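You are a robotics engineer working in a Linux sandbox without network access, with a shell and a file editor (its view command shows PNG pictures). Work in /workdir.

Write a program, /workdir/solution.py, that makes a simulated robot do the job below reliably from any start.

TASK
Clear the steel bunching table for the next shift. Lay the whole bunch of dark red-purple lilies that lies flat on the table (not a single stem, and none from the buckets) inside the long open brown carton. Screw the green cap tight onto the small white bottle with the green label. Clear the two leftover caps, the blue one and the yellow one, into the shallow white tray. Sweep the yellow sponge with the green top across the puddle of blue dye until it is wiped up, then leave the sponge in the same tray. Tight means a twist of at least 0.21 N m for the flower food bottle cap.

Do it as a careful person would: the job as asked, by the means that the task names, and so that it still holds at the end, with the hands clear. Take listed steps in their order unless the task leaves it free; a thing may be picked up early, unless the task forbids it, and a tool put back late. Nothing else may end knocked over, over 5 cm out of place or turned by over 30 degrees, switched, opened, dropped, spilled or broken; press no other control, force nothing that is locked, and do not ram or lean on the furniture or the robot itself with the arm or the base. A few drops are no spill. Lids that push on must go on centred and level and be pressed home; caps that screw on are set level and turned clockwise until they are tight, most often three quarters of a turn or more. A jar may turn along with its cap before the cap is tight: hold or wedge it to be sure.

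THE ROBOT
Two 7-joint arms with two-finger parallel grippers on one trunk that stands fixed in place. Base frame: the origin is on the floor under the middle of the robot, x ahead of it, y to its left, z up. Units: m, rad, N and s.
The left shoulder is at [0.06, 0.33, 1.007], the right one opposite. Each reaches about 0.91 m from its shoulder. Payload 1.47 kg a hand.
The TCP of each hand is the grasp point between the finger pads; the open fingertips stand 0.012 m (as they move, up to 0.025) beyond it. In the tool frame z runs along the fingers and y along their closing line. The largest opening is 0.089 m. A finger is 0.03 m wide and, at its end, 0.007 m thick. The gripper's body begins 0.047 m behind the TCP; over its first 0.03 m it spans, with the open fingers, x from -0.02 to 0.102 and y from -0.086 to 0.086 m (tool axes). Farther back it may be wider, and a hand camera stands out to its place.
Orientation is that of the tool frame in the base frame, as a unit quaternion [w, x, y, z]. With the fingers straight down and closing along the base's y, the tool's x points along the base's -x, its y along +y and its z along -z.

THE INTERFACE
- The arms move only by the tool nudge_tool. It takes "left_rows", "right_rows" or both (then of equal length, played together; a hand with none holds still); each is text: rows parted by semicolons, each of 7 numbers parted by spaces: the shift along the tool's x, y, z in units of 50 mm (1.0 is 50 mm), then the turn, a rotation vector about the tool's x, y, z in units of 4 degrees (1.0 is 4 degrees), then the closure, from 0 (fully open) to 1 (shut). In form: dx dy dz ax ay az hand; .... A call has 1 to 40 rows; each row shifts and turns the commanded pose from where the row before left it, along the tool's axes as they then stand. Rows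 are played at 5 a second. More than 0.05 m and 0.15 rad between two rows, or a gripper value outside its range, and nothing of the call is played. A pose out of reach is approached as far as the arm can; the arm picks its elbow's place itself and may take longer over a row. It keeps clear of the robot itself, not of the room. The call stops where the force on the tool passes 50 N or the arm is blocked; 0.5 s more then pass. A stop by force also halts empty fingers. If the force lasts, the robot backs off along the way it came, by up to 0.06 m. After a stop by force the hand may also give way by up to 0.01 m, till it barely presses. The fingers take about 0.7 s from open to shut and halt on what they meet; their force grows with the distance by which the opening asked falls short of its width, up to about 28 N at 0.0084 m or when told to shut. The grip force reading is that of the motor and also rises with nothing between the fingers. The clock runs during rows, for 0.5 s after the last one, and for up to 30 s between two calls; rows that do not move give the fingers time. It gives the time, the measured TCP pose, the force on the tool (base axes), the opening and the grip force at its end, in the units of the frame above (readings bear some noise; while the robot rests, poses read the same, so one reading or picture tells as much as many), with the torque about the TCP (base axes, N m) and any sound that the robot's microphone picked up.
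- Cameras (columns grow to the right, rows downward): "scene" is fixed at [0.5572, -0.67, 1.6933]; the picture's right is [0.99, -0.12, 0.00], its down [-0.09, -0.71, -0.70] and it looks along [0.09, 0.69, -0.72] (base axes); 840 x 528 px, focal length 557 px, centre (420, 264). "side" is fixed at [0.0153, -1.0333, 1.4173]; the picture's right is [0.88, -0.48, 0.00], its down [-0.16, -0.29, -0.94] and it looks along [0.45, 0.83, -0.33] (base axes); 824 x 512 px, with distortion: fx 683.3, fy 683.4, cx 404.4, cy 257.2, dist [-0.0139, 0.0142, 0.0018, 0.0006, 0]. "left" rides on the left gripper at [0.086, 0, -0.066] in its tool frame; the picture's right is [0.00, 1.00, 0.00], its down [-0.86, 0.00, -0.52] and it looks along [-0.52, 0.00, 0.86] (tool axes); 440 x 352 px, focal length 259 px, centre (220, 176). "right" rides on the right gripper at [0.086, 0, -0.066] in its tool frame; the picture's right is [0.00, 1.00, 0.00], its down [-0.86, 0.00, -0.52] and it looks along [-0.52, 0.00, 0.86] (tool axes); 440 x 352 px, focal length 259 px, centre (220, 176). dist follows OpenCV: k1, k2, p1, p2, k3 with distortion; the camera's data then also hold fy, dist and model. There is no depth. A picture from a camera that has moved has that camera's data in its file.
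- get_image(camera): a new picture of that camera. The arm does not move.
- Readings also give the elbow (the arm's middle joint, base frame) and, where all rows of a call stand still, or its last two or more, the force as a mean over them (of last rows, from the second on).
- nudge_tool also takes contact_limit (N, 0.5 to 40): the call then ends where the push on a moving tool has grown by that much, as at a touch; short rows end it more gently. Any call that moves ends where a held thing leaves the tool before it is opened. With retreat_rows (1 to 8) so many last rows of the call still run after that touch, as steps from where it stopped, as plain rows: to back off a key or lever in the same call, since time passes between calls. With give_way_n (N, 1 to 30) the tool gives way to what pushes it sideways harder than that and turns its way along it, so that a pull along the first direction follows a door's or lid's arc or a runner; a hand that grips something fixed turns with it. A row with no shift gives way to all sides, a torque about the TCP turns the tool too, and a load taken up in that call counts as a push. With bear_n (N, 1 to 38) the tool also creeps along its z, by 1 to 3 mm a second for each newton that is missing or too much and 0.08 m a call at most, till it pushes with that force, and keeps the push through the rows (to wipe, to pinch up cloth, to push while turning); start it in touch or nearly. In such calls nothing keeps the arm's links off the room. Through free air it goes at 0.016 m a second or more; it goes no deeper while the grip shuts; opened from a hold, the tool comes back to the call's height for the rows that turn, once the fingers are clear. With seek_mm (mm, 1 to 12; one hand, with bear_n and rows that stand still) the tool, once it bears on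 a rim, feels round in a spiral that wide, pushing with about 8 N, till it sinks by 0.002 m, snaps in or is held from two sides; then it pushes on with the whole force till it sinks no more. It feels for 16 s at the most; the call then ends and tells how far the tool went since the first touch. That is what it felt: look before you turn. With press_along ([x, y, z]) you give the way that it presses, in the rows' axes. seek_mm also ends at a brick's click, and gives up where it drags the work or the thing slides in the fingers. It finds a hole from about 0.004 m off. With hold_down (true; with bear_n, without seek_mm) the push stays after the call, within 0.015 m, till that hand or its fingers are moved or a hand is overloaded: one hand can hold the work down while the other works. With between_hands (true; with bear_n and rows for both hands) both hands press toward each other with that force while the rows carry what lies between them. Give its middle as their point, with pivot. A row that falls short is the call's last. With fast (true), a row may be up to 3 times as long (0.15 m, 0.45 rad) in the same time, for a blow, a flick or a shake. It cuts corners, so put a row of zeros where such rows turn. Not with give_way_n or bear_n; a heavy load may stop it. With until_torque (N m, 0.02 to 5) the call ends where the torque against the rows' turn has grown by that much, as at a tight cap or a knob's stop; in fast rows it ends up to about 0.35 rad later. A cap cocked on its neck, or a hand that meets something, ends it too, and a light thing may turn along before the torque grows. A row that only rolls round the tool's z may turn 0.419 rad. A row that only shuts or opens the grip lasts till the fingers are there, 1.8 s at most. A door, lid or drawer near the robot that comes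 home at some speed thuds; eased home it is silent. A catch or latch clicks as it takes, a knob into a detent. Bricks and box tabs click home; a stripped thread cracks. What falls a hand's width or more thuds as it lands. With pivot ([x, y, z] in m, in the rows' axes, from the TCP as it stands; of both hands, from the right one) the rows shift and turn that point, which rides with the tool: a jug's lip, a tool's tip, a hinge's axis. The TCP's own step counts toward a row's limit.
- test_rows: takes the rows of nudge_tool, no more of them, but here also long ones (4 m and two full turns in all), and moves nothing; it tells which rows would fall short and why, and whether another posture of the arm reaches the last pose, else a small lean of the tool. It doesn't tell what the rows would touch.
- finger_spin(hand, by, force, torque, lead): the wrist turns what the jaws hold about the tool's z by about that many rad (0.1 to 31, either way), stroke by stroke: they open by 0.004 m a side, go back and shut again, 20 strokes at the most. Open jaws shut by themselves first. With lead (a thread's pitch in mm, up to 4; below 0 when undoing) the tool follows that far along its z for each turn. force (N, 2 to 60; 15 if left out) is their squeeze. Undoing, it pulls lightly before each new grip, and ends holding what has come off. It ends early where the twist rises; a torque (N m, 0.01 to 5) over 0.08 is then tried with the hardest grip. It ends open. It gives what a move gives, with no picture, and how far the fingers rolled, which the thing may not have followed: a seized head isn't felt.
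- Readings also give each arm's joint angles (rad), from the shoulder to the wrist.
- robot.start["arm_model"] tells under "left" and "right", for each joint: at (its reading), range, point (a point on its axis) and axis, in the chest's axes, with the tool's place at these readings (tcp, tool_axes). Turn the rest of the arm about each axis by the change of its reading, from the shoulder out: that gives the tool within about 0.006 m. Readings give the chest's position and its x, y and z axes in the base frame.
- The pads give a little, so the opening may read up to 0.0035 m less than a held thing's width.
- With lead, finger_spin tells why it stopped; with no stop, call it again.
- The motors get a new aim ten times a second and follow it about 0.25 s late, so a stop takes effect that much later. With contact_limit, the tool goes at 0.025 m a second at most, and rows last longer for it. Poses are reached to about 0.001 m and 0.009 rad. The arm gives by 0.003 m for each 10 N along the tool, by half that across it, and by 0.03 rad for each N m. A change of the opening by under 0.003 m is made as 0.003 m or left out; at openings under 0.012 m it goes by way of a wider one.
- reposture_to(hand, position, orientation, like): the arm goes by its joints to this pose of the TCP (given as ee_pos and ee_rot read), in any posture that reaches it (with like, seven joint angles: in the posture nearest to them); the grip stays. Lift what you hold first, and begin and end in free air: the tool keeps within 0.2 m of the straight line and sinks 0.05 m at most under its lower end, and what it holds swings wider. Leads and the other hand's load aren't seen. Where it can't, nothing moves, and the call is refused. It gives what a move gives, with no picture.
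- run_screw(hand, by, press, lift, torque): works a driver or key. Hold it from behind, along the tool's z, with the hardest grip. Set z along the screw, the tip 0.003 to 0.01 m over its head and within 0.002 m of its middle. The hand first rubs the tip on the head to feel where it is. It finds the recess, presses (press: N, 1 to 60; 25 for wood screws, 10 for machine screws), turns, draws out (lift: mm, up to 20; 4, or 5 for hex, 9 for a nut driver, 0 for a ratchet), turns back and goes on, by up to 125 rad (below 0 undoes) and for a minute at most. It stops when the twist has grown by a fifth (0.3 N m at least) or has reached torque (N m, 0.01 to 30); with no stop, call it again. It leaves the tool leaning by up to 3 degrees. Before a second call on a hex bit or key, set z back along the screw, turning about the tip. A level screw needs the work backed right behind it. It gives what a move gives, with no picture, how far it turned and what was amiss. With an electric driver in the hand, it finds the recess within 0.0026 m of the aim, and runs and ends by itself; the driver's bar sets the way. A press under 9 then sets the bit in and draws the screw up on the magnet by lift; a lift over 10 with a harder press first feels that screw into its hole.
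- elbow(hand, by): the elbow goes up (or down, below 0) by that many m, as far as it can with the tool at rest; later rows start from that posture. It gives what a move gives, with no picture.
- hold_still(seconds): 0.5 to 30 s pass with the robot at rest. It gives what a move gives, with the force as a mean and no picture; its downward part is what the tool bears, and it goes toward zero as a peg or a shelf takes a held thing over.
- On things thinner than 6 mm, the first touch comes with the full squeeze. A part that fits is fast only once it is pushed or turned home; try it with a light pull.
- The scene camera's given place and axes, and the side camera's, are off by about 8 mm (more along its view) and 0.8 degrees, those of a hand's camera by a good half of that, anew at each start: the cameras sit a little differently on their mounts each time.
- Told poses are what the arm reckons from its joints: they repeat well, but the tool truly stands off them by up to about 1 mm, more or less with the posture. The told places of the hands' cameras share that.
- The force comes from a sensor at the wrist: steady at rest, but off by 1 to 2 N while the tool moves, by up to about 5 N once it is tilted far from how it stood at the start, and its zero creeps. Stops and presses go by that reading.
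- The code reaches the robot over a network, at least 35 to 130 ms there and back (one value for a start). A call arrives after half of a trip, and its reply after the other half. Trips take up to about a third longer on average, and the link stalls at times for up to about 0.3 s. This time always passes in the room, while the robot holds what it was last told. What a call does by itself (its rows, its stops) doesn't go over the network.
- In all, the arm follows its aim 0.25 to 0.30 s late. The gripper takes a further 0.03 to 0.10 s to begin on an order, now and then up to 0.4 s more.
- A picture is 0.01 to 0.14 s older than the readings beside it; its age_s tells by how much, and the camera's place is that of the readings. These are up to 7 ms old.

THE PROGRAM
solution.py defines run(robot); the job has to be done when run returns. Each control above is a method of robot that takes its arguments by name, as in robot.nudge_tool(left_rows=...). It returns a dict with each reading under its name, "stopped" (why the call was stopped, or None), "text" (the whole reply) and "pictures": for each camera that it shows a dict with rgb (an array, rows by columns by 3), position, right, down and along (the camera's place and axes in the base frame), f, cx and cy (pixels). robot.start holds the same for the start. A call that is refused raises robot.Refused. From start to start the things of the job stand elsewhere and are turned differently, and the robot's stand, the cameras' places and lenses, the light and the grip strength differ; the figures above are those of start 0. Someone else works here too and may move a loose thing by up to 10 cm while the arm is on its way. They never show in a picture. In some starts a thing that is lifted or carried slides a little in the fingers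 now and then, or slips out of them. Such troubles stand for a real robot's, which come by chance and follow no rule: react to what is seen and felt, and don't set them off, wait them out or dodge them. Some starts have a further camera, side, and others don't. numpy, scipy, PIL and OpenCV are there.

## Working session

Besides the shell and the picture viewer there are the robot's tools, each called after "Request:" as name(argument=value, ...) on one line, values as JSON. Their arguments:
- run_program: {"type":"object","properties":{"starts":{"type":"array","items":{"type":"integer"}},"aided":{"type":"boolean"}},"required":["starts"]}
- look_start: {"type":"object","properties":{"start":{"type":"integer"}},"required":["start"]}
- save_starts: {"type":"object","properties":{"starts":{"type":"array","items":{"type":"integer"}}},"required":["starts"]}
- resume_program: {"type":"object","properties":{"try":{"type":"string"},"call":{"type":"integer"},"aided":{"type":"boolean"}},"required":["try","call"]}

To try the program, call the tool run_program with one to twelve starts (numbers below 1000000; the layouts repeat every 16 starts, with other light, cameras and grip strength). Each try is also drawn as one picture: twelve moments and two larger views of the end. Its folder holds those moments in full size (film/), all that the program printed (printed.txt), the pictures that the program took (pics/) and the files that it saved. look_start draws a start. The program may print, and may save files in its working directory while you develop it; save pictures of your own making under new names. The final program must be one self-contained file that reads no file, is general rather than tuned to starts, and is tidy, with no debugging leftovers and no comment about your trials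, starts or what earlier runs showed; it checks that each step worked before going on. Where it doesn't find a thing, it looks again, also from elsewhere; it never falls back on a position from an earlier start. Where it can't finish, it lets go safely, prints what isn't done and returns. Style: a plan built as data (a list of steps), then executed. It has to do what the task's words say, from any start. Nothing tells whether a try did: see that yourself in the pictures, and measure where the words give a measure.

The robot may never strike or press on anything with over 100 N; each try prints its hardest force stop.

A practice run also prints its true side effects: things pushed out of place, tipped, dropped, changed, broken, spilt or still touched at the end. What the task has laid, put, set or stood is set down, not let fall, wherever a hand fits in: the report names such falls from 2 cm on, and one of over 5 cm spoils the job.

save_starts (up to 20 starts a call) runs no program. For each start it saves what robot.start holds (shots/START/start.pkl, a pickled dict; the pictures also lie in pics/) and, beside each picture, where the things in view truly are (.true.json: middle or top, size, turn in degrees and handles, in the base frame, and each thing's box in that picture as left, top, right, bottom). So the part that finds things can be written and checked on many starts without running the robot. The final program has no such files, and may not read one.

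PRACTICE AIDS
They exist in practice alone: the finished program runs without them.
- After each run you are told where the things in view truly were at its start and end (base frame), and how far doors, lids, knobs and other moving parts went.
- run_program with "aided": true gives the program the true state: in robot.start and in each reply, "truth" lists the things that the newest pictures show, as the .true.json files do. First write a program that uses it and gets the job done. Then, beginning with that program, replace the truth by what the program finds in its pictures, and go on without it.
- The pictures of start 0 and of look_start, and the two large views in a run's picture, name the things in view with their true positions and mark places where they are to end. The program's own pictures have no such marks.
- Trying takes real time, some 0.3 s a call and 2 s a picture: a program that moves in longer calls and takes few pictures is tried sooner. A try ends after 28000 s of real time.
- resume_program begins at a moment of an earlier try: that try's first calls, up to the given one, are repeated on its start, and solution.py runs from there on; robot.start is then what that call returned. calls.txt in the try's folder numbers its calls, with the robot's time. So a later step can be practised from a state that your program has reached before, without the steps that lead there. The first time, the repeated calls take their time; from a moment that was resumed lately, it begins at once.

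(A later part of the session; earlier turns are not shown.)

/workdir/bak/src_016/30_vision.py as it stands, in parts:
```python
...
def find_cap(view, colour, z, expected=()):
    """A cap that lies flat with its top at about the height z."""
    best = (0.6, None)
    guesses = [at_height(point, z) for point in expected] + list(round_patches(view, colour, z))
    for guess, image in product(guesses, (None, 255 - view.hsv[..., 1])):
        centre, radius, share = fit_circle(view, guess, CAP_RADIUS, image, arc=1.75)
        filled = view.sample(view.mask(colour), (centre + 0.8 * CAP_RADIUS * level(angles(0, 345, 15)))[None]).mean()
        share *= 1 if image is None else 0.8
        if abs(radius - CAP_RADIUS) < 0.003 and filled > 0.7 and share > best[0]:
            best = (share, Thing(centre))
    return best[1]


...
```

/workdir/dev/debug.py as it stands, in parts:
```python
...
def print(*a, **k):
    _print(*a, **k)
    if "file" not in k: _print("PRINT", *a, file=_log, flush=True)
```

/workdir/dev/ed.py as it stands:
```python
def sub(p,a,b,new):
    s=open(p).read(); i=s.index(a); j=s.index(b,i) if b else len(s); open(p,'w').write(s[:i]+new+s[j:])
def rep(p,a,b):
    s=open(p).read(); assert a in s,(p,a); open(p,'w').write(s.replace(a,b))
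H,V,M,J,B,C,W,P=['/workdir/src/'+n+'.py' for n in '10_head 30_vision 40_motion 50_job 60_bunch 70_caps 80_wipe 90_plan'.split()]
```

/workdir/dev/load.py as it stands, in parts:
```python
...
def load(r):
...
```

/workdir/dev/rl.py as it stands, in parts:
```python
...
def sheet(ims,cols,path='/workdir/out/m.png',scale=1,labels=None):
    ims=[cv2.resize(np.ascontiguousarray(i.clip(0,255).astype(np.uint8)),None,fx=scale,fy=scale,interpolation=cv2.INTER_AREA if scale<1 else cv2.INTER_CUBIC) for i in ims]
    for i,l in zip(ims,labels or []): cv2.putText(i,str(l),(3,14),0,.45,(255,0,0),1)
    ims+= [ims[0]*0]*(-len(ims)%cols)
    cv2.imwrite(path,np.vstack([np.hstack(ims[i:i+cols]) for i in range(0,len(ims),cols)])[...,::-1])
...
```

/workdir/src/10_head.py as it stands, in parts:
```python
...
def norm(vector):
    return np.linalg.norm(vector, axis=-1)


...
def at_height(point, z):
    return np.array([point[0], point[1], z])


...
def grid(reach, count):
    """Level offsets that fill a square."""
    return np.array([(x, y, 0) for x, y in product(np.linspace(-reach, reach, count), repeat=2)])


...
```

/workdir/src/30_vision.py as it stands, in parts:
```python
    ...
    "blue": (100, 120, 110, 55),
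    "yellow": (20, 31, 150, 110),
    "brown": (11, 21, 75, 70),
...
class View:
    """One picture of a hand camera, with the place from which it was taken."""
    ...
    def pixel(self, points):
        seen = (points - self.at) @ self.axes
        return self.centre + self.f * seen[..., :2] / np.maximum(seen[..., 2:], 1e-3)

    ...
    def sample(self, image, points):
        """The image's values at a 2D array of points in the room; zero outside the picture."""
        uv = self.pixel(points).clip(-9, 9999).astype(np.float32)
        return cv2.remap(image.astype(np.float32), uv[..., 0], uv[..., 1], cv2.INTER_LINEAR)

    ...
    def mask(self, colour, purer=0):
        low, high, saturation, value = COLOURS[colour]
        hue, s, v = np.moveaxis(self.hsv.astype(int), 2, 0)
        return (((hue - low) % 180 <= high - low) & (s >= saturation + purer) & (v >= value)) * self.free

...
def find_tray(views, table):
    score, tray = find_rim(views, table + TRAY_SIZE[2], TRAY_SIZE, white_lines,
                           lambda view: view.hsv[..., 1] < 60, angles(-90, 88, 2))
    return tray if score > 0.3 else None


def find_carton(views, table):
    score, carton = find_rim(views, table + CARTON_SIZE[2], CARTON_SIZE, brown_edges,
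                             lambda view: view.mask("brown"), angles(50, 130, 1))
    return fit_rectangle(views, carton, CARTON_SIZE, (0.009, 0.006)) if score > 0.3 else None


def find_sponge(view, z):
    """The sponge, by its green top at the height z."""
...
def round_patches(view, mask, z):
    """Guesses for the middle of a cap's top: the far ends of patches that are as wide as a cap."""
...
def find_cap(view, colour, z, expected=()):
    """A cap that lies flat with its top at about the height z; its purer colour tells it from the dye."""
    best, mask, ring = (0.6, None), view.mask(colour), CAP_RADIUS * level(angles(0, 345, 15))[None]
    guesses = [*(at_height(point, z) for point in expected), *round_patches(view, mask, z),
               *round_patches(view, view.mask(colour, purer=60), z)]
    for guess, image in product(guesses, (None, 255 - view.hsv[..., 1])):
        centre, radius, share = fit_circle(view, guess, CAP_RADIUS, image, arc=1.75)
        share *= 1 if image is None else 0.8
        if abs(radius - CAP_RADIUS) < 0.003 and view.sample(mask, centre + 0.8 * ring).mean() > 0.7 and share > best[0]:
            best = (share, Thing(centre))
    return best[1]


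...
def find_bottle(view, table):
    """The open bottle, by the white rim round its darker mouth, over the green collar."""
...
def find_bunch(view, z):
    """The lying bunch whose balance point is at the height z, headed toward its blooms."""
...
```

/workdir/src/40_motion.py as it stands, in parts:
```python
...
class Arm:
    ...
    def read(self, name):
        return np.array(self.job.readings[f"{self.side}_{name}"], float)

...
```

Request:
run_program(starts=[193274,131972,696757,473835,354006,254322,210767,516480,661902,521244,195059,506281])

```text
start 193274: the program ran to its end; ended at 505 s after 322 calls; force stops 0; side effects: none; picture: runs/018_start193274/film.png
truly, at the start (base frame, m): alstroemeria bunch middle [0.549, 0.473, 0.9], turned -88.0 degrees; open bouquet carton middle [0.85, 0.0, 0.922], turned -90.0 degrees; flower food bottle middle [0.628, -0.115, 0.944], turned -85.0 degrees; blue dye bottle cap middle [0.67, 0.24, 0.868], turned -90.0 degrees; ornament tray middle [0.58, -0.26, 0.877], turned 0.0 degrees; buffer bottle cap middle [0.67, 0.14, 0.868], turned -90.0 degrees; sponge middle [0.502, -0.057, 0.876]
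truly, at the end (base frame, m): alstroemeria bunch middle [0.854, 0.035, 0.904], turned -94.0 degrees; open bouquet carton middle [0.85, 0.0, 0.922], turned -90.0 degrees; flower food bottle middle [0.626, -0.115, 0.944], turned -84.0 degrees; blue dye bottle cap middle [0.528, -0.231, 0.872], turned 179.0 degrees; ornament tray middle [0.58, -0.26, 0.877], turned 0.0 degrees; buffer bottle cap middle [0.528, -0.286, 0.872], turned -166.0 degrees; sponge middle [0.621, -0.258, 0.88]; daisy bunch middle [0.72, -0.449, 1.137], turned 135.0 degrees; chrysanthemum bunch middle [0.72, 0.442, 1.137], turned -135.0 degrees; chrysanthemum bunch middle [0.72, 0.601, 1.137], turned 135.0 degrees; daisy bunch middle [0.72, -0.608, 1.137], turned -135.0 degrees; flower food bottle cap middle [0.626, -0.115, 1.024], turned -15.0 degrees
All done.

start 131972: the program ran to its end; ended at 583 s after 377 calls; force stops 0; side effects: none; picture: runs/018_start131972/film.png
truly, at the start (base frame, m): alstroemeria bunch middle [0.599, 0.473, 0.9], turned -88.0 degrees; open bouquet carton middle [0.9, 0.0, 0.922], turned -90.0 degrees; flower food bottle middle [0.678, -0.034, 0.944], turned -75.0 degrees; blue dye bottle cap middle [0.72, 0.24, 0.868], turned -90.0 degrees; ornament tray middle [0.63, -0.26, 0.877], turned 0.0 degrees; buffer bottle cap middle [0.72, 0.14, 0.868], turned -90.0 degrees; sponge middle [0.577, -0.017, 0.876]
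truly, at the end (base frame, m): alstroemeria bunch middle [0.901, 0.055, 0.904], turned -101.0 degrees; open bouquet carton middle [0.902, 0.006, 0.922], turned -90.0 degrees; flower food bottle middle [0.678, -0.034, 0.944], turned -75.0 degrees; blue dye bottle cap middle [0.576, -0.232, 0.872], turned -140.0 degrees; ornament tray middle [0.63, -0.26, 0.877], turned 0.0 degrees; buffer bottle cap middle [0.575, -0.285, 0.872], turned -147.0 degrees; sponge middle [0.661, -0.257, 0.88]; chrysanthemum bunch middle [0.771, 0.442, 1.137], turned -135.0 degrees; daisy bunch middle [0.77, -0.449, 1.137], turned 135.0 degrees; chrysanthemum bunch middle [0.771, 0.601, 1.137], turned 135.0 degrees; daisy bunch middle [0.77, -0.609, 1.137], turned -135.0 degrees
All done.

start 696757: the program ran to its end; ended at 508 s after 339 calls; force stops 0; side effects: none; picture: runs/018_start696757/film.png
truly, at the start (base frame, m): alstroemeria bunch middle [0.549, 0.423, 0.9], turned -88.0 degrees; open bouquet carton middle [0.85, -0.05, 0.922], turned -90.0 degrees; flower food bottle middle [0.636, -0.095, 0.944], turned 13.0 degrees; blue dye bottle cap middle [0.67, 0.19, 0.868], turned -90.0 degrees; ornament tray middle [0.58, -0.31, 0.877], turned 0.0 degrees; buffer bottle cap middle [0.67, 0.09, 0.868], turned -90.0 degrees; sponge middle [0.507, -0.069, 0.876]; flower food bottle cap middle [0.66, -0.01, 0.868], turned -90.0 degrees
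truly, at the end (base frame, m): alstroemeria bunch middle [0.848, -0.006, 0.906], turned -101.0 degrees; open bouquet carton middle [0.85, -0.05, 0.922], turned -90.0 degrees; flower food bottle middle [0.636, -0.097, 0.944], turned 18.0 degrees; blue dye bottle cap middle [0.634, -0.336, 0.872], turned 179.0 degrees; ornament tray middle [0.58, -0.31, 0.877], turned 0.0 degrees; buffer bottle cap middle [0.632, -0.281, 0.872], turned 150.0 degrees; sponge middle [0.549, -0.31, 0.88]; daisy bunch middle [0.72, -0.499, 1.137], turned 135.0 degrees; chrysanthemum bunch middle [0.72, 0.392, 1.137], turned -135.0 degrees; chrysanthemum bunch middle [0.72, 0.551, 1.137], turned 135.0 degrees; daisy bunch middle [0.72, -0.658, 1.137], turned -135.0 degrees
All done.

start 473835: the program ran to its end; ended at 1809 s after 1190 calls; force stops 0; side effects: none; picture: runs/018_start473835/film.png
truly, at the start (base frame, m): alstroemeria bunch middle [0.599, 0.373, 0.9], turned -88.0 degrees; open bouquet carton middle [0.9, -0.1, 0.922], turned -90.0 degrees; flower food bottle middle [0.731, -0.189, 0.944], turned -9.0 degrees; blue dye bottle cap middle [0.72, 0.14, 0.868], turned -90.0 degrees; ornament tray middle [0.63, -0.36, 0.877], turned 0.0 degrees; buffer bottle cap middle [0.72, 0.04, 0.868], turned -90.0 degrees; sponge middle [0.537, -0.105, 0.876]
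truly, at the end (base frame, m): alstroemeria bunch middle [0.896, -0.044, 0.904], turned -100.0 degrees; open bouquet carton middle [0.901, -0.094, 0.922], turned -90.0 degrees; flower food bottle middle [0.73, -0.189, 0.944], turned -13.0 degrees; blue dye bottle cap middle [0.681, -0.387, 0.872], turned 180.0 degrees; ornament tray middle [0.63, -0.36, 0.877], turned 0.0 degrees; buffer bottle cap middle [0.68, -0.333, 0.872], turned 146.0 degrees; sponge middle [0.598, -0.359, 0.88]; chrysanthemum bunch middle [0.771, 0.501, 1.137], turned 135.0 degrees; daisy bunch middle [0.77, -0.549, 1.137], turned 135.0 degrees; chrysanthemum bunch middle [0.771, 0.342, 1.137], turned -135.0 degrees
To put the yellow cap in the tray: the yellow cap is not to be seen
To put the yellow cap in the tray: not done yet
To put the yellow cap in the tray: the yellow cap is not to be seen
To put the yellow cap in the tray: the yellow cap is not to be seen
To put the yellow cap in the tray: not done yet
To put the yellow cap in the tray: the yellow cap is not to be seen
To put the yellow cap in the tray: the yellow cap is not to be seen
To put the yellow cap in the tray: not done yet
To put the yellow cap in the tray: the yellow cap is not to be seen
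To put the yellow cap in the tray: the yellow cap is not to be seen
To put the yellow cap in the tray: not done yet
Not done: put the yellow cap in the tray

start 354006: the program ran to its end; ended at 500 s after 327 calls; force stops 0; side effects: none; picture: runs/018_start354006/film.png
truly, at the start (base frame, m): alstroemeria bunch middle [0.549, 0.423, 0.9], turned -88.0 degrees; open bouquet carton middle [0.85, -0.05, 0.922], turned -90.0 degrees; flower food bottle middle [0.609, -0.099, 0.944], turned 83.0 degrees; blue dye bottle cap middle [0.67, 0.19, 0.868], turned -90.0 degrees; ornament tray middle [0.589, -0.252, 0.877], turned 1.0 degrees; buffer bottle cap middle [0.67, 0.09, 0.868], turned -90.0 degrees; sponge middle [0.52, -0.11, 0.876]
truly, at the end (base frame, m): alstroemeria bunch middle [0.851, -0.004, 0.907], turned -101.0 degrees; open bouquet carton middle [0.85, -0.05, 0.922], turned -90.0 degrees; flower food bottle middle [0.607, -0.095, 0.944], turned 78.0 degrees; blue dye bottle cap middle [0.641, -0.225, 0.872], turned -70.0 degrees; ornament tray middle [0.589, -0.252, 0.877], turned 1.0 degrees; buffer bottle cap middle [0.641, -0.275, 0.872], turned 146.0 degrees; sponge middle [0.559, -0.253, 0.88]; daisy bunch middle [0.72, -0.499, 1.137], turned 135.0 degrees; chrysanthemum bunch middle [0.721, 0.392, 1.137], turned -135.0 degrees; chrysanthemum bunch middle [0.721, 0.551, 1.137], turned 135.0 degrees; daisy bunch middle [0.72, -0.659, 1.137], turned -135.0 degrees
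All done.

start 254322: the program ran to its end; ended at 557 s after 367 calls; force stops 0; side effects: none; picture: runs/018_start254322/film.png
truly, at the start (base frame, m): alstroemeria bunch middle [0.599, 0.423, 0.9], turned -88.0 degrees; open bouquet carton middle [0.9, -0.05, 0.922], turned -90.0 degrees; flower food bottle middle [0.67, -0.124, 0.944], turned 18.0 degrees; blue dye bottle cap middle [0.72, 0.19, 0.868], turned -90.0 degrees; ornament tray middle [0.63, -0.31, 0.877], turned 0.0 degrees; buffer bottle cap middle [0.72, 0.09, 0.868], turned -90.0 degrees; sponge middle [0.544, -0.081, 0.876]
truly, at the end (base frame, m): alstroemeria bunch middle [0.892, 0.008, 0.904], turned -100.0 degrees; open bouquet carton middle [0.9, -0.043, 0.922], turned -90.0 degrees; flower food bottle middle [0.67, -0.124, 0.944], turned 18.0 degrees; blue dye bottle cap middle [0.68, -0.283, 0.872], turned -64.0 degrees; ornament tray middle [0.63, -0.31, 0.877], turned 0.0 degrees; buffer bottle cap middle [0.681, -0.334, 0.872], turned 152.0 degrees; sponge middle [0.588, -0.307, 0.88]; daisy bunch middle [0.77, -0.499, 1.137], turned 135.0 degrees; chrysanthemum bunch middle [0.77, 0.392, 1.137], turned -135.0 degrees; chrysanthemum bunch middle [0.77, 0.551, 1.137], turned 135.0 degrees; daisy bunch middle [0.77, -0.658, 1.137], turned -135.0 degrees
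All done.

start 210767: the program ran to its end; ended at 619 s after 378 calls; force stops 0; side effects: none; picture: runs/018_start210767/film.png
truly, at the start (base frame, m): alstroemeria bunch middle [0.599, 0.423, 0.9], turned -88.0 degrees; open bouquet carton middle [0.9, -0.05, 0.922], turned -90.0 degrees; flower food bottle middle [0.687, -0.168, 0.944], turned 75.0 degrees; blue dye bottle cap middle [0.72, 0.19, 0.868], turned -90.0 degrees; ornament tray middle [0.63, -0.31, 0.877], turned 0.0 degrees; buffer bottle cap middle [0.72, 0.09, 0.868], turned -90.0 degrees; sponge middle [0.539, -0.17, 0.876]
truly, at the end (base frame, m): alstroemeria bunch middle [0.89, 0.005, 0.904], turned -99.0 degrees; open bouquet carton middle [0.898, -0.044, 0.922], turned -90.0 degrees; flower food bottle middle [0.686, -0.172, 0.944], turned 76.0 degrees; blue dye bottle cap middle [0.68, -0.284, 0.872], turned -64.0 degrees; ornament tray middle [0.63, -0.31, 0.877], turned 0.0 degrees; buffer bottle cap middle [0.681, -0.337, 0.872], turned 152.0 degrees; sponge middle [0.594, -0.31, 0.88]; daisy bunch middle [0.77, -0.499, 1.137], turned 135.0 degrees; chrysanthemum bunch middle [0.771, 0.392, 1.137], turned -135.0 degrees; chrysanthemum bunch middle [0.771, 0.551, 1.137], turned 135.0 degrees; daisy bunch middle [0.77, -0.659, 1.137], turned -135.0 degrees; flower food bottle cap middle [0.686, -0.172, 1.024], turned -34.0 degrees
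All done.

start 516480: the program ran to its end; ended at 496 s after 340 calls; force stops 0; side effects: none; picture: runs/018_start516480/film.png
truly, at the start (base frame, m): alstroemeria bunch middle [0.549, 0.473, 0.9], turned -88.0 degrees; open bouquet carton middle [0.85, 0.0, 0.922], turned -90.0 degrees; flower food bottle middle [0.634, -0.089, 0.944], turned -45.0 degrees; blue dye bottle cap middle [0.67, 0.24, 0.868], turned -90.0 degrees; ornament tray middle [0.58, -0.26, 0.877], turned 0.0 degrees; buffer bottle cap middle [0.67, 0.14, 0.868], turned -90.0 degrees; sponge middle [0.517, -0.089, 0.876]
truly, at the end (base frame, m): alstroemeria bunch middle [0.853, 0.037, 0.904], turned -95.0 degrees; open bouquet carton middle [0.85, 0.0, 0.922], turned -90.0 degrees; flower food bottle middle [0.635, -0.089, 0.944], turned -42.0 degrees; blue dye bottle cap middle [0.525, -0.233, 0.872], turned 180.0 degrees; ornament tray middle [0.58, -0.26, 0.877], turned 0.0 degrees; buffer bottle cap middle [0.524, -0.285, 0.872], turned -168.0 degrees; sponge middle [0.609, -0.258, 0.88]; daisy bunch middle [0.72, -0.449, 1.137], turned 135.0 degrees; chrysanthemum bunch middle [0.72, 0.442, 1.137], turned -135.0 degrees; chrysanthemum bunch middle [0.72, 0.601, 1.137], turned 135.0 degrees; daisy bunch middle [0.72, -0.608, 1.137], turned -135.0 degrees
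All done.

start 661902: the program ran to its end; ended at 514 s after 333 calls; force stops 0; side effects: none; picture: runs/018_start661902/film.png
truly, at the start (base frame, m): alstroemeria bunch middle [0.549, 0.423, 0.9], turned -88.0 degrees; open bouquet carton middle [0.85, -0.05, 0.922], turned -90.0 degrees; flower food bottle middle [0.617, -0.089, 0.944], turned 111.0 degrees; blue dye bottle cap middle [0.67, 0.19, 0.868], turned -90.0 degrees; ornament tray middle [0.551, -0.275, 0.877], turned 3.0 degrees; buffer bottle cap middle [0.67, 0.09, 0.868], turned -90.0 degrees; sponge middle [0.498, -0.1, 0.876]; chrysanthemum bunch middle [0.721, 0.392, 1.137], turned -135.0 degrees
truly, at the end (base frame, m): alstroemeria bunch middle [0.847, -0.006, 0.904], turned -101.0 degrees; open bouquet carton middle [0.85, -0.05, 0.922], turned -90.0 degrees; flower food bottle middle [0.618, -0.09, 0.944], turned 108.0 degrees; blue dye bottle cap middle [0.602, -0.244, 0.872], turned -71.0 degrees; ornament tray middle [0.551, -0.275, 0.877], turned 3.0 degrees; buffer bottle cap middle [0.603, -0.299, 0.872], turned 154.0 degrees; sponge middle [0.519, -0.273, 0.88]; daisy bunch middle [0.72, -0.499, 1.137], turned 135.0 degrees; chrysanthemum bunch middle [0.721, 0.392, 1.137], turned -135.0 degrees; chrysanthemum bunch middle [0.721, 0.551, 1.137], turned 135.0 degrees
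All done.

start 521244: the program ran to its end; ended at 512 s after 326 calls; force stops 0; side effects: none; picture: runs/018_start521244/film.png
truly, at the start (base frame, m): alstroemeria bunch middle [0.549, 0.423, 0.9], turned -88.0 degrees; open bouquet carton middle [0.85, -0.05, 0.922], turned -90.0 degrees; flower food bottle middle [0.607, -0.097, 0.944], turned -88.0 degrees; blue dye bottle cap middle [0.67, 0.19, 0.868], turned -90.0 degrees; ornament tray middle [0.598, -0.271, 0.877], turned -91.0 degrees; buffer bottle cap middle [0.67, 0.09, 0.868], turned -90.0 degrees; sponge middle [0.516, -0.083, 0.876]
truly, at the end (base frame, m): alstroemeria bunch middle [0.851, -0.004, 0.907], turned -101.0 degrees; open bouquet carton middle [0.85, -0.05, 0.922], turned -90.0 degrees; flower food bottle middle [0.606, -0.098, 0.944], turned -87.0 degrees; blue dye bottle cap middle [0.623, -0.32, 0.872], turned -149.0 degrees; ornament tray middle [0.598, -0.271, 0.877], turned -91.0 degrees; buffer bottle cap middle [0.572, -0.322, 0.872], turned -149.0 degrees; sponge middle [0.596, -0.237, 0.88]; daisy bunch middle [0.72, -0.499, 1.137], turned 135.0 degrees; chrysanthemum bunch middle [0.721, 0.392, 1.137], turned -135.0 degrees; chrysanthemum bunch middle [0.721, 0.551, 1.137], turned 135.0 degrees; daisy bunch middle [0.72, -0.659, 1.137], turned -135.0 degrees
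All done.

start 195059: the program ran to its end; ended at 483 s after 314 calls; force stops 0; side effects: none; picture: runs/018_start195059/film.png
truly, at the start (base frame, m): alstroemeria bunch middle [0.549, 0.423, 0.9], turned -88.0 degrees; open bouquet carton middle [0.85, -0.05, 0.922], turned -90.0 degrees; flower food bottle middle [0.68, -0.156, 0.944], turned 15.0 degrees; blue dye bottle cap middle [0.67, 0.19, 0.868], turned -90.0 degrees; ornament tray middle [0.58, -0.31, 0.877], turned 0.0 degrees; buffer bottle cap middle [0.67, 0.09, 0.868], turned -90.0 degrees; sponge middle [0.546, -0.165, 0.876]; chrysanthemum bunch middle [0.721, 0.392, 1.137], turned -135.0 degrees
truly, at the end (base frame, m): alstroemeria bunch middle [0.847, -0.007, 0.904], turned -101.0 degrees; open bouquet carton middle [0.85, -0.05, 0.922], turned -90.0 degrees; flower food bottle middle [0.678, -0.156, 0.944], turned 17.0 degrees; blue dye bottle cap middle [0.629, -0.339, 0.872], turned 168.0 degrees; ornament tray middle [0.58, -0.31, 0.877], turned 0.0 degrees; buffer bottle cap middle [0.63, -0.282, 0.872], turned -74.0 degrees; sponge middle [0.537, -0.309, 0.88]; daisy bunch middle [0.72, -0.499, 1.137], turned 135.0 degrees; chrysanthemum bunch middle [0.721, 0.392, 1.137], turned -135.0 degrees; chrysanthemum bunch middle [0.721, 0.551, 1.137], turned 135.0 degrees; daisy bunch middle [0.72, -0.659, 1.137], turned -135.0 degrees; flower food bottle cap middle [0.678, -0.156, 1.024], turned -19.0 degrees
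All done.

start 506281: the program ran to its end; ended at 532 s after 339 calls; force stops 0; side effects: none; picture: runs/018_start506281/film.png
truly, at the start (base frame, m): alstroemeria bunch middle [0.549, 0.423, 0.9], turned -88.0 degrees; open bouquet carton middle [0.85, -0.05, 0.922], turned -90.0 degrees; flower food bottle middle [0.64, -0.093, 0.944], turned -84.0 degrees; blue dye bottle cap middle [0.67, 0.19, 0.868], turned -90.0 degrees; ornament tray middle [0.58, -0.31, 0.877], turned 0.0 degrees; buffer bottle cap middle [0.67, 0.09, 0.868], turned -90.0 degrees; sponge middle [0.527, -0.132, 0.876]
truly, at the end (base frame, m): alstroemeria bunch middle [0.848, -0.007, 0.904], turned -101.0 degrees; open bouquet carton middle [0.85, -0.05, 0.922], turned -90.0 degrees; flower food bottle middle [0.639, -0.093, 0.944], turned -86.0 degrees; blue dye bottle cap middle [0.631, -0.336, 0.872], turned 158.0 degrees; ornament tray middle [0.58, -0.31, 0.877], turned 0.0 degrees; buffer bottle cap middle [0.636, -0.282, 0.872], turned 145.0 degrees; sponge middle [0.55, -0.309, 0.88]; daisy bunch middle [0.72, -0.499, 1.137], turned 135.0 degrees; chrysanthemum bunch middle [0.72, 0.392, 1.137], turned -135.0 degrees; chrysanthemum bunch middle [0.72, 0.551, 1.137], turned 135.0 degrees; daisy bunch middle [0.72, -0.658, 1.137], turned -135.0 degrees
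All done.
```

```bash
cd /workdir; cat runs/018_start473835/pics/$(ls runs/018_start473835/pics | grep json | sed -n 30p); cat >> dev/rl2.py <<'E'
"""views of a run without debug data"""
exec(open('/workdir/dev/rl.py').read().split("if __name__")[0])
import json
def views2(run,lo=1,hi=10**6):
    out={}
    for f in sorted(glob.glob(run+'/pics/*.png'),key=lambda f:int(os.path.basename(f).split('_')[0])):
        n,side=os.path.basename(f)[:-4].split('_'); n=int(n)
        if lo<=n<=hi: out[n]=View(side,{**json.load(open(f[:-4]+'.json')),'rgb':cv2.imread(f)[...,::-1]},[],np.zeros(6))
    return out
E
cat > dev/t16.py <<'E'
exec(open('/workdir/dev/rl2.py').read())
V=views2('runs/018_start473835',290,430); P=np.array([.68,-.333,.88]); ims=[];L=[]
for n,v in V.items():
    u=v.pixel(P); print(n,v.side,v.at.round(2),u.round(),v.sample(v.hsv,P[None,None])[0,0],find_cap(v,'yellow',.88))
    ims.append(v.rgb);L.append(n)
sheet(ims[-16:],4,scale=.75,labels=L[-16:])
E
python3 dev/t16.py
```

```text
{"position": [0.6483, -0.0006, 1.3227], "right": [0.0064, -1.0, -0.0007], "down": [-0.9933, -0.0063, -0.1157], "along": [0.1157, 0.0015, -0.9933], "f": 259.1, "cx": 220.0, "cy": 176.0, "age_s": 0.034}294 left [ 0.55 -0.    1.32] [409. 131.] [ 99.25  12.25 252.  ] None
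304 right [ 0.55 -0.    1.32] [408. 130.] [ 94.8203   7.9688 241.9688] None
315 left [ 0.65 -0.    1.32] [415. 187.] [117.25     5.7188 237.3906] Thing(at=array([0.7169, 0.0388, 0.88  ]), yaw=0.0)
324 right [0.75 0.07 1.05] [524. 577.] [0. 0. 0.] Thing(at=array([0.7198, 0.0407, 0.88  ]), yaw=0.0)
347 right [ 0.55 -0.35  1.32] [209. 131.] [ 25.     114.1396 232.5938] None
351 right [ 0.55 -0.33  1.32] [218. 130.] [ 20.3438 125.6562 232.    ] None
359 left [ 0.48 -0.19  1.32] [299.  95.] [ 24. 118. 238.] None
370 right [0.65 0.   1.32] [415. 188.] [ 25.     147.9688 232.6562] None
381 left [ 0.65 -0.    1.32] [412. 189.] [ 24.     147.4688 238.    ] None
393 right [0.55 0.15 1.32] [496. 130.] [0. 0. 0.] None
401 left [0.55 0.15 1.32] [494. 128.] [0. 0. 0.] None
409 right [ 0.58 -0.15  1.32] [324. 148.] [ 22.     141.4062 234.    ] None
417 left [ 0.57 -0.14  1.32] [329. 143.] [ 23.     136.2441 239.    ] None
426 right [ 0.45 -0.    1.32] [405.  77.] [ 26.5254 122.6504 232.    ] None
```

View /workdir/out/m.png

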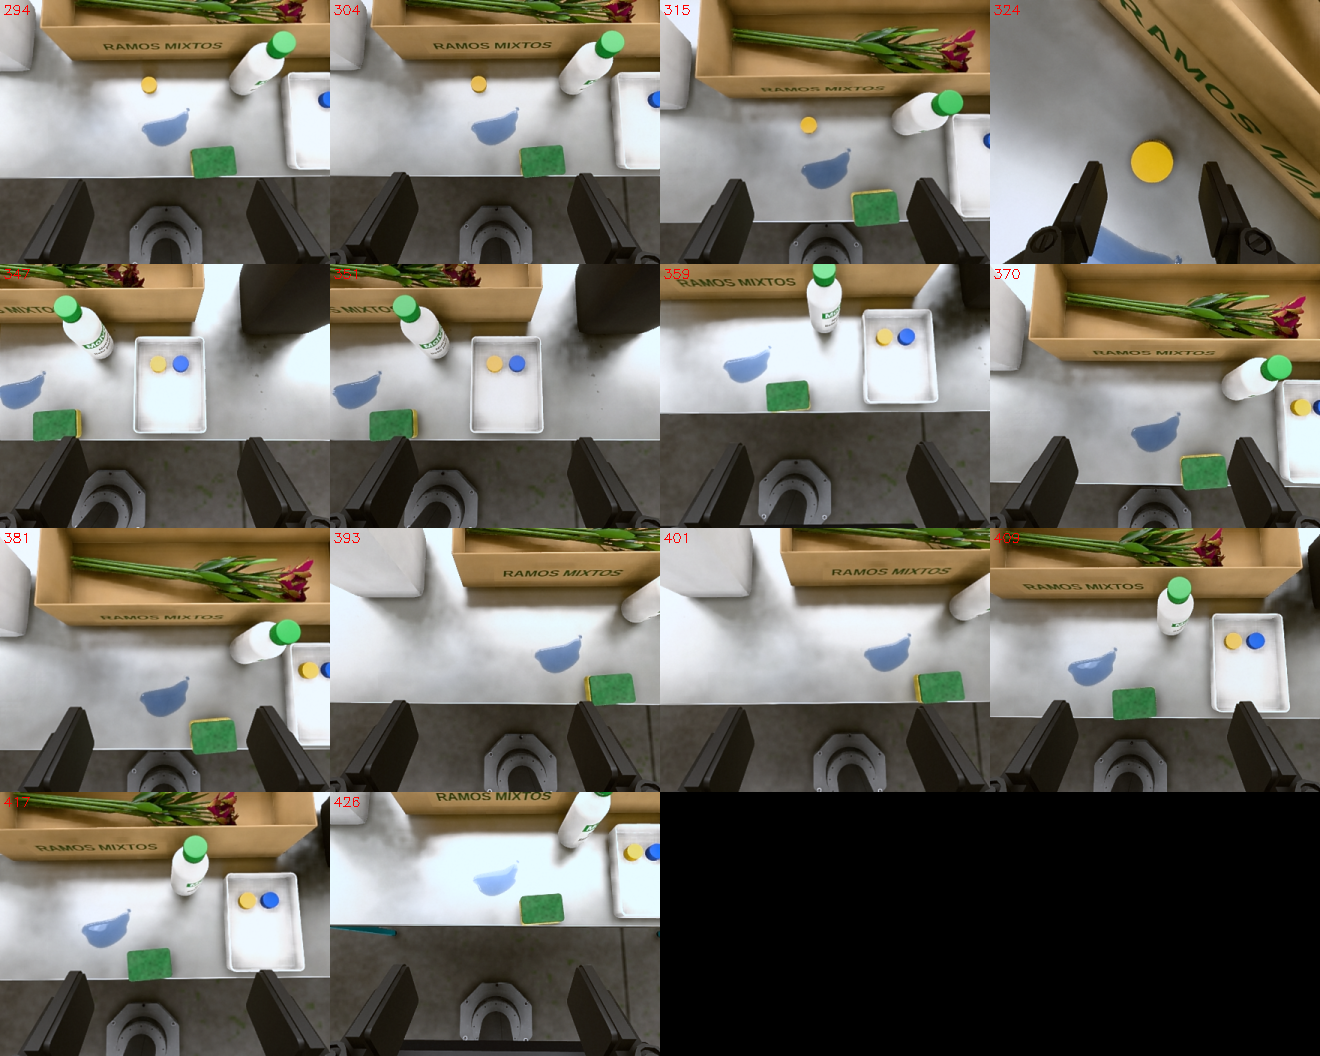

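Request:
save_starts(starts=[5000,5001,5002,5003,5004,5005,5006,5007,5008,5009,5010,5011,5012,5013,5014,5015,5016,5017,5018,473835])

```text
shots/5000: start.pkl, pics/000_scene.true.json, pics/000_right.true.json, pics/000_left.true.json, pics/000_side.true.json
shots/5001: start.pkl, pics/000_scene.true.json, pics/000_right.true.json, pics/000_left.true.json, pics/000_side.true.json
shots/5002: start.pkl, pics/000_scene.true.json, pics/000_right.true.json, pics/000_left.true.json, pics/000_side.true.json
shots/5003: start.pkl, pics/000_scene.true.json, pics/000_right.true.json, pics/000_left.true.json, pics/000_side.true.json
shots/5004: start.pkl, pics/000_scene.true.json, pics/000_right.true.json, pics/000_left.true.json, pics/000_side.true.json
shots/5005: start.pkl, pics/000_scene.true.json, pics/000_right.true.json, pics/000_left.true.json, pics/000_side.true.json
shots/5006: start.pkl, pics/000_scene.true.json, pics/000_right.true.json, pics/000_left.true.json, pics/000_side.true.json
shots/5007: start.pkl, pics/000_scene.true.json, pics/000_right.true.json, pics/000_left.true.json, pics/000_side.true.json
shots/5008: start.pkl, pics/000_scene.true.json, pics/000_right.true.json, pics/000_left.true.json, pics/000_side.true.json
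shots/5009: start.pkl, pics/000_scene.true.json, pics/000_right.true.json, pics/000_left.true.json, pics/000_side.true.json
shots/5010: start.pkl, pics/000_scene.true.json, pics/000_right.true.json, pics/000_left.true.json, pics/000_side.true.json
shots/5011: start.pkl, pics/000_scene.true.json, pics/000_right.true.json, pics/000_left.true.json, pics/000_side.true.json
shots/5012: start.pkl, pics/000_scene.true.json, pics/000_right.true.json, pics/000_left.true.json, pics/000_side.true.json
shots/5013: start.pkl, pics/000_scene.true.json, pics/000_right.true.json, pics/000_left.true.json, pics/000_side.true.json
shots/5014: start.pkl, pics/000_scene.true.json, pics/000_right.true.json, pics/000_left.true.json, pics/000_side.true.json
shots/5015: start.pkl, pics/000_scene.true.json, pics/000_right.true.json, pics/000_left.true.json, pics/000_side.true.json
shots/5016: start.pkl, pics/000_scene.true.json, pics/000_right.true.json, pics/000_left.true.json, pics/000_side.true.json
shots/5017: start.pkl, pics/000_scene.true.json, pics/000_right.true.json, pics/000_left.true.json, pics/000_side.true.json
shots/5018: start.pkl, pics/000_scene.true.json, pics/000_right.true.json, pics/000_left.true.json, pics/000_side.true.json
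shots/473835: start.pkl, pics/000_scene.true.json, pics/000_right.true.json, pics/000_left.true.json, pics/000_side.true.json
```

```bash
cd /workdir; ls shots | wc -l; ls shots/5000/pics; python3 -c "
import json; d=json.load(open('shots/5000/pics/000_left.true.json')); print(json.dumps(d)[:900])"
```

```text
40
000_left.json
000_left.png
000_left.true.json
000_right.json
000_right.png
000_right.true.json
000_scene.json
000_scene.png
000_scene.true.json
000_side.json
000_side.png
000_side.true.json
{"time_s": 0.0, "things": [{"name": "alstroemeria bunch", "centre": [0.549, 0.423, 0.9], "size": [0.545, 0.116, 0.116], "yaw": -88.0, "tilt": 6, "foot_top_z": [0.816, 0.985], "box": [246, 165, 440, 235]}, {"name": "open bouquet carton", "centre": [0.85, -0.05, 0.922], "size": [0.66, 0.22, 0.125], "yaw": -90.0, "tilt": 0, "foot_top_z": [0.86, 0.985], "box": [0, 248, 306, 352]}, {"name": "flower food bottle", "centre": [0.679, -0.132, 0.944], "size": [0.068, 0.068, 0.168], "yaw": -87.0, "tilt": 0, "foot_top_z": [0.86, 1.028], "box": [65, 217, 123, 270]}, {"name": "blue dye bottle cap", "centre": [0.67, 0.19, 0.868], "size": [0.038, 0.038, 0.016], "yaw": -90.0, "tilt": 0, "foot_top_z": [0.86, 0.876], "box": [246, 218, 264, 236]}, {"name": "ornament tray", "centre": [0.58, -0.31, 0.877], "size": [0.22, 0.16, 0.035], "yaw": 0.0, "tilt": 0, "foot_top_z": [0.86, 0.895], "box": [0, 142, 62, 243]
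```

```bash
cd /workdir; cat > dev/t17.py <<'E'
exec(open('/workdir/dev/rl2.py').read())
N={'blue':'blue dye bottle cap','yellow':'buffer bottle cap','sponge':'sponge'}
rows=[];ims=[]
for r in glob.glob('shots/*'):
    f=r+'/pics/000_left'; v=View('left',{**json.load(open(f+'.json')),'rgb':cv2.imread(f+'.png')[...,::-1]},[],np.zeros(6))
    T={t['name']:t for t in json.load(open(f+'.true.json'))['things']}; o=[]
    for c,n in N.items():
        o.append(np.median(v.sample(v.hsv,(at_height(T[n]['centre'],T[n]['foot_top_z'][1])+grid(.004,3))[None])[0],0).astype(int).tolist() if n in T else [0,0,0])
    c=np.array(T['open bouquet carton']['centre']); o.append(np.median(v.sample(v.hsv,(c+[-.11,.1,.04]+grid(.004,3))[None])[0],0).astype(int).tolist())
    rows.append((o[1][1],r[6:],o,v.rgb))
rows.sort(key=lambda r:r[0])
for r in rows[:10]+rows[-4:]: print(*r[1:3])
R=rows[:8]+rows[-4:]; sheet([r[3] for r in R],4,scale=.7,labels=[r[1] for r in R])
E
python3 dev/t17.py; cat dev/mv.py
```

```text
"""sightings that differ from the layout's first places before the thing is handled"""
import sys,glob,re,json,numpy as np
NAMES={'alstroemeria bunch':'bunch','open bouquet carton':'carton','flower food bottle':'bottle','flower food bottle cap':'green cap','blue dye bottle cap':'blue cap','buffer bottle cap':'yellow cap','ornament tray':'tray','sponge':'sponge'}
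DONE={'lay the lilies':'bunch','set the green':'green cap','put the blue':'blue cap','put the yellow':'yellow cap','wipe up':'sponge'}
for r in sorted(glob.glob('/workdir/runs/'+sys.argv[1]+'*')):
    s=int(r.split('start')[1]); T={}
    for f in glob.glob(f'/workdir/shots/{s%16}/pics/*.true.json'):
        for t in [v for v in json.load(open(f)).values() if isinstance(v,list)][0]:
            if t['name'] in NAMES and 'centre' in t: T[NAMES[t['name']]]=np.array(t['centre'][:2])
    T.setdefault('green cap',T['carton']+[-.19,.04]); T['bunch']=T['bunch']+[0,.028]; worst={}; cur=None
    for l in open(r+'/log.txt'):
        if l.startswith('====='): cur=next((v for k,v in DONE.items() if k in l),None)
        if cur and re.search(r'take(_bunch)?>grip.* w 0\.0[234]',l): T.pop(cur,None)
        for n,xy in re.findall(r'\| ([a-z ]+) \[([^]]*)\]',l) if l.startswith('    saw') else []:
            if n in T: worst[n]=max(worst.get(n,0),int(1000*np.linalg.norm(np.array(xy.split(),float)-T[n])))
    print(r[14:],{k:v for k,v in worst.items() if v>9})Traceback (most recent call last):
  File "/workdir/dev/t17.py", line 8, in <module>
    o.append(np.median(v.sample(v.hsv,(at_height(T[n]['centre'],T[n]['foot_top_z'][1])+grid(.004,3))[None])[0],0).astype(int).tolist() if n in T else [0,0,0])
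                                                                ~~~~^^^^^^^^^^^^^^
KeyError: 'foot_top_z'
```

```bash
cd /workdir; sed -i "s/T\[n\]\['foot_top_z'\]\[1\]/2*T[n]['centre'][2]-.86/" dev/t17.py; python3 dev/t17.py
```

```text
473835 [[126, 128, 147], [24, 156, 230], [69, 122, 134], [18, 119, 157]]
5008 [[111, 174, 170], [22, 197, 237], [70, 134, 112], [17, 125, 144]]
10 [[111, 181, 174], [23, 198, 231], [66, 142, 110], [19, 150, 123]]
5009 [[149, 148, 81], [22, 199, 214], [69, 144, 102], [18, 150, 117]]
5004 [[116, 143, 131], [22, 202, 217], [65, 143, 100], [18, 140, 130]]
5011 [[116, 152, 149], [23, 203, 225], [68, 125, 113], [18, 144, 120]]
15 [[115, 140, 98], [23, 204, 221], [67, 120, 111], [18, 145, 121]]
5003 [[117, 142, 91], [22, 205, 243], [70, 144, 112], [17, 134, 137]]
5013 [[127, 134, 98], [22, 205, 201], [70, 156, 94], [18, 153, 100]]
7 [[111, 177, 137], [23, 207, 204], [67, 148, 95], [18, 145, 118]]
13 [[116, 145, 134], [23, 223, 214], [63, 140, 105], [18, 152, 129]]
5012 [[124, 137, 124], [23, 224, 202], [66, 139, 100], [18, 155, 114]]
5010 [[111, 185, 147], [23, 228, 212], [66, 139, 100], [18, 142, 128]]
19 [[110, 202, 114], [23, 230, 161], [68, 154, 78], [18, 164, 89]]
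```

View /workdir/out/m.png

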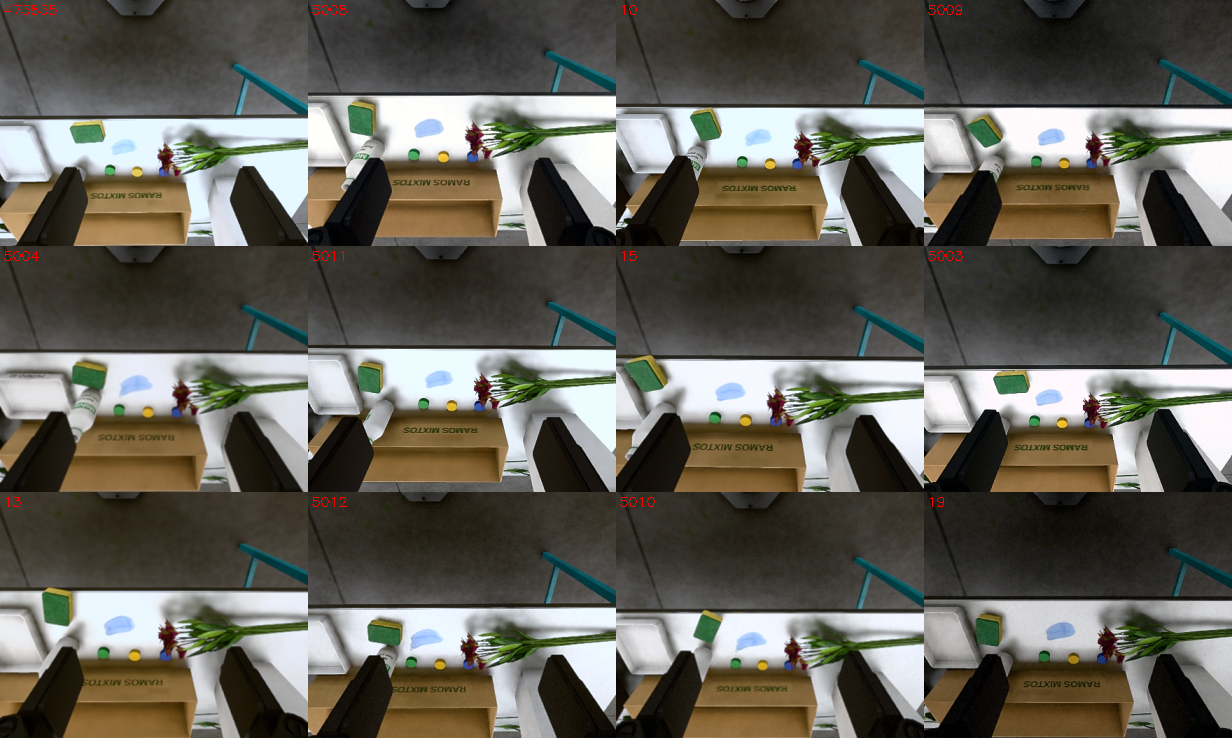

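```bash
cd /workdir; cat > dev/st.py <<'E'
"""stress the finders on the survey views: st.py mode names runs..."""
exec(open('/workdir/dev/rl2.py').read()); cv2.setNumThreads(1)
from multiprocessing import Pool
NAMES={'alstroemeria bunch':'bunch','open bouquet carton':'carton','flower food bottle':'bottle','flower food bottle cap':'green cap','blue dye bottle cap':'blue cap','buffer bottle cap':'yellow cap','ornament tray':'tray','sponge':'sponge'}
def truth(s):
    T={}
    for f in glob.glob(f'/workdir/shots/{s%16}/pics/*.true.json'):
        for t in json.load(open(f))['things']:
            if t['name'] in NAMES and 'centre' in t: T[NAMES[t['name']]]=np.array(t['centre'][:2])
    T.setdefault('green cap',T['carton']+[-.19,.04]); T['bunch']=T['bunch']+[0,.028]; return T
def alter(rgb,mode):
    gain,sat={'o':(1,1),'w':(1.5,.8),'d':(.5,1),'s':(1,1.25)}[mode]
    x=np.clip((rgb/255.)**2.2*gain,0,1)**(1/2.2); g=(x@[.3,.59,.11])[...,None]
    return (255*np.clip(g+sat*(x-g),0,1)).astype(np.uint8)
_b=View.balanced; View.balanced=staticmethod(lambda rgb:_b(alter(rgb,sys.argv[1])))
F={'g':('green cap',lambda v:find_cap(v,'green',.876)),'b':('blue cap',lambda v:find_cap(v,'blue',.876)),'y':('yellow cap',lambda v:find_cap(v,'yellow',.876)),
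   's':('sponge',lambda v:find_sponge(v,.892)),'o':('bottle',lambda v:find_bottle(v,.86)),'u':('bunch',lambda v:find_bunch(v,.898)),'t':('tray',lambda v:find_tray([v],.86)),'c':('carton',lambda v:find_carton([v],.86))}
def one(r):
    T=truth(int(r.split('start')[1])); V=list(views2(r,1,110).items())[:14]; out=[]; false=[]
    for k in sys.argv[2]:
        name,f=F[k]; ok=0
        for n,v in V:
            t=f(v)
            if t and norm(t.at[:2]-T[name])<.025: ok+=1
            elif t: false.append((n,k,t.at[:2].round(2).tolist()))
        out.append(f'{k}{ok:2d}')
    return r[5:].ljust(16),*out,false or ''
if __name__=='__main__':
    for x in Pool(2).imap(one,sorted(sum([glob.glob('runs/'+a) for a in sys.argv[3:]],[]))): print(sys.argv[1],*x,flush=True)
E
R="018_start473835 018_start193274 018_start210767 018_start521244"; time (for m in o w d s; do python3 dev/st.py $m gbysoutc $R; done)
```

```text
o 018_start193274  g11 b10 y13 s 5 o 3 u 1 t 3 c 2 
o 018_start210767  g11 b11 y13 s 3 o 1 u 2 t 2 c 2 [(99, 'c', [0.87, -0.05])]
o 018_start473835  g12 b13 y10 s 6 o 1 u 2 t 2 c 2 [(103, 'c', [0.87, -0.09])]
o 018_start521244  g11 b12 y13 s 5 o 2 u 1 t 3 c 2 
w 018_start193274  g11 b10 y12 s 5 o 3 u 1 t 2 c 2 [(25, 't', [0.61, -0.23])]
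w 018_start210767  g11 b11 y 4 s 3 o 1 u 2 t 1 c 2 [(16, 't', [0.6, -0.32]), (99, 'c', [0.87, -0.05])]
w 018_start473835  g12 b13 y 2 s 6 o 1 u 2 t 0 c 1 [(103, 'c', [0.87, -0.09])]
w 018_start521244  g11 b12 y13 s 5 o 2 u 1 t 3 c 2 
d 018_start193274  g11 b10 y12 s 5 o 3 u 1 t 3 c 1 
d 018_start210767  g11 b11 y13 s 3 o 1 u 2 t 2 c 2 [(99, 'c', [0.87, -0.05])]
d 018_start473835  g12 b13 y 9 s 6 o 2 u 2 t 2 c 2 [(103, 'c', [0.87, -0.09])]
d 018_start521244  g11 b12 y12 s 5 o 2 u 1 t 3 c 2 
s 018_start193274  g11 b10 y13 s 5 o 3 u 1 t 3 c 2 
s 018_start210767  g11 b11 y13 s 3 o 1 u 2 t 2 c 2 [(99, 'c', [0.87, -0.05])]
s 018_start473835  g12 b13 y12 s 6 o 1 u 2 t 2 c 2 [(103, 'c', [0.87, -0.09])]
s 018_start521244  g11 b12 y13 s 5 o 2 u 1 t 3 c 2 
real	7m48.109s
user	14m44.018s
sys	0m31.782s
```

```bash
cd /workdir; sed -i 's/"yellow": (20, 31, 150, 110)/"yellow": (20, 32, 80, 90)/' src/30_vision.py; cat > /tmp/e.py <<'E'
exec(open('/workdir/dev/ed.py').read())
rep(V,'''    guesses = [*(at_height(point, z) for point in expected), *round_patches(view, mask, z),
               *round_patches(view, view.mask(colour, purer=60), z)]
''','''    guesses = [at_height(point, z) for point in expected]
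    guesses += [guess for purer in (0, 35, 70) for guess in round_patches(view, view.mask(colour, purer), z)]
''')
rep(V,'its purer colour tells it from the dye.','it may lie on a paler patch of its colour.')
E
python3 /tmp/e.py
cat > dev/t18.py <<'E'
"""all views of runs: cap sightings that are neither at the first nor at the last place"""
import sys; A=sys.argv[1:]; sys.argv=['',A[0]]
exec(open('/workdir/dev/st.py').read().split('def one')[0])
def one(r):
    T=truth(int(r.split('start')[1])); V=views2(r,1,440); out=[]; false=[]
    for k in A[1]:
        name,f=F[k]; a=b=0; H=[]
        for n,v in V.items():
            t=f(v)
            if not t: continue
            if norm(t.at[:2]-T[name])<.02: a+=1
            elif k in 'by' and norm(t.at[:2]-T['tray'])<.08: b+=1
            else: false.append((n,k,t.at[:2].round(2).tolist())); continue
            H.append(np.median(v.sample(v.hsv,(t.at+grid(.008,4))[None])[0],0))
        out.append(f'{k} {a}+{b} {np.min(H,0).astype(int)} {np.max(H,0).astype(int)}')
    return r[5:].ljust(16),*out,false or ''
for x in Pool(2).imap(one,sorted(sum([glob.glob('runs/'+a) for a in A[2:]],[]))): print(A[0],*x,flush=True)
E
time (python3 dev/t18.py o yb '018*'; python3 dev/t18.py w yb 018_start473835 018_start210767)
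```

```text
o 018_start131972  y 27+6 [ 21 158 136] [ 27 254 255] b 22+9 [108 166  84] [111 247 248] 
o 018_start193274  y 26+5 [ 22 177 154] [ 24 253 234] b 15+9 [108 153 131] [111 237 198] 
o 018_start195059  y 21+6 [ 22 203 164] [ 24 255 242] b 15+8 [108 163 124] [111 240 198] 
o 018_start210767  y 26+7 [ 21 152 182] [ 31 254 255] b 16+10 [108 151 121] [111 244 255] 
o 018_start254322  y 30+5 [ 22 196 136] [ 24 255 246] b 23+9 [108 175  83] [111 249 211] 
o 018_start354006  y 24+6 [ 22 201 161] [ 24 255 251] b 20+9 [108 156 126] [112 239 218] 
o 018_start473835  y 25+9 [ 21 114 195] [ 26 254 240] b 18+7 [108 150 145] [112 230 255] 
o 018_start506281  y 24+6 [ 22 174 154] [ 29 254 242] b 23+8 [108 158 111] [111 239 247] 
o 018_start516480  y 28+6 [ 22 190 179] [ 24 254 253] b 20+10 [108 167 139] [111 237 226] 
o 018_start521244  y 26+5 [ 22 198 166] [ 24 255 226] b 22+8 [108 167 124] [111 240 188] 
o 018_start661902  y 27+5 [ 22 187 176] [ 24 255 240] b 22+9 [108 152 126] [112 235 220] 
o 018_start696757  y 24+6 [ 22 183 146] [ 24 255 255] b 24+8 [108 169 102] [111 245 210] 
w 018_start210767  y 25+6 [ 23 106 210] [ 32 211 254] b 16+10 [107 120 128] [111 224 253] 
w 018_start473835  y 22+0 [ 23 105 221] [ 32 207 246] b 18+7 [108 136 156] [112 212 255] 
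real	1m37.868s
user	2m38.964s
sys	0m31.955s
```

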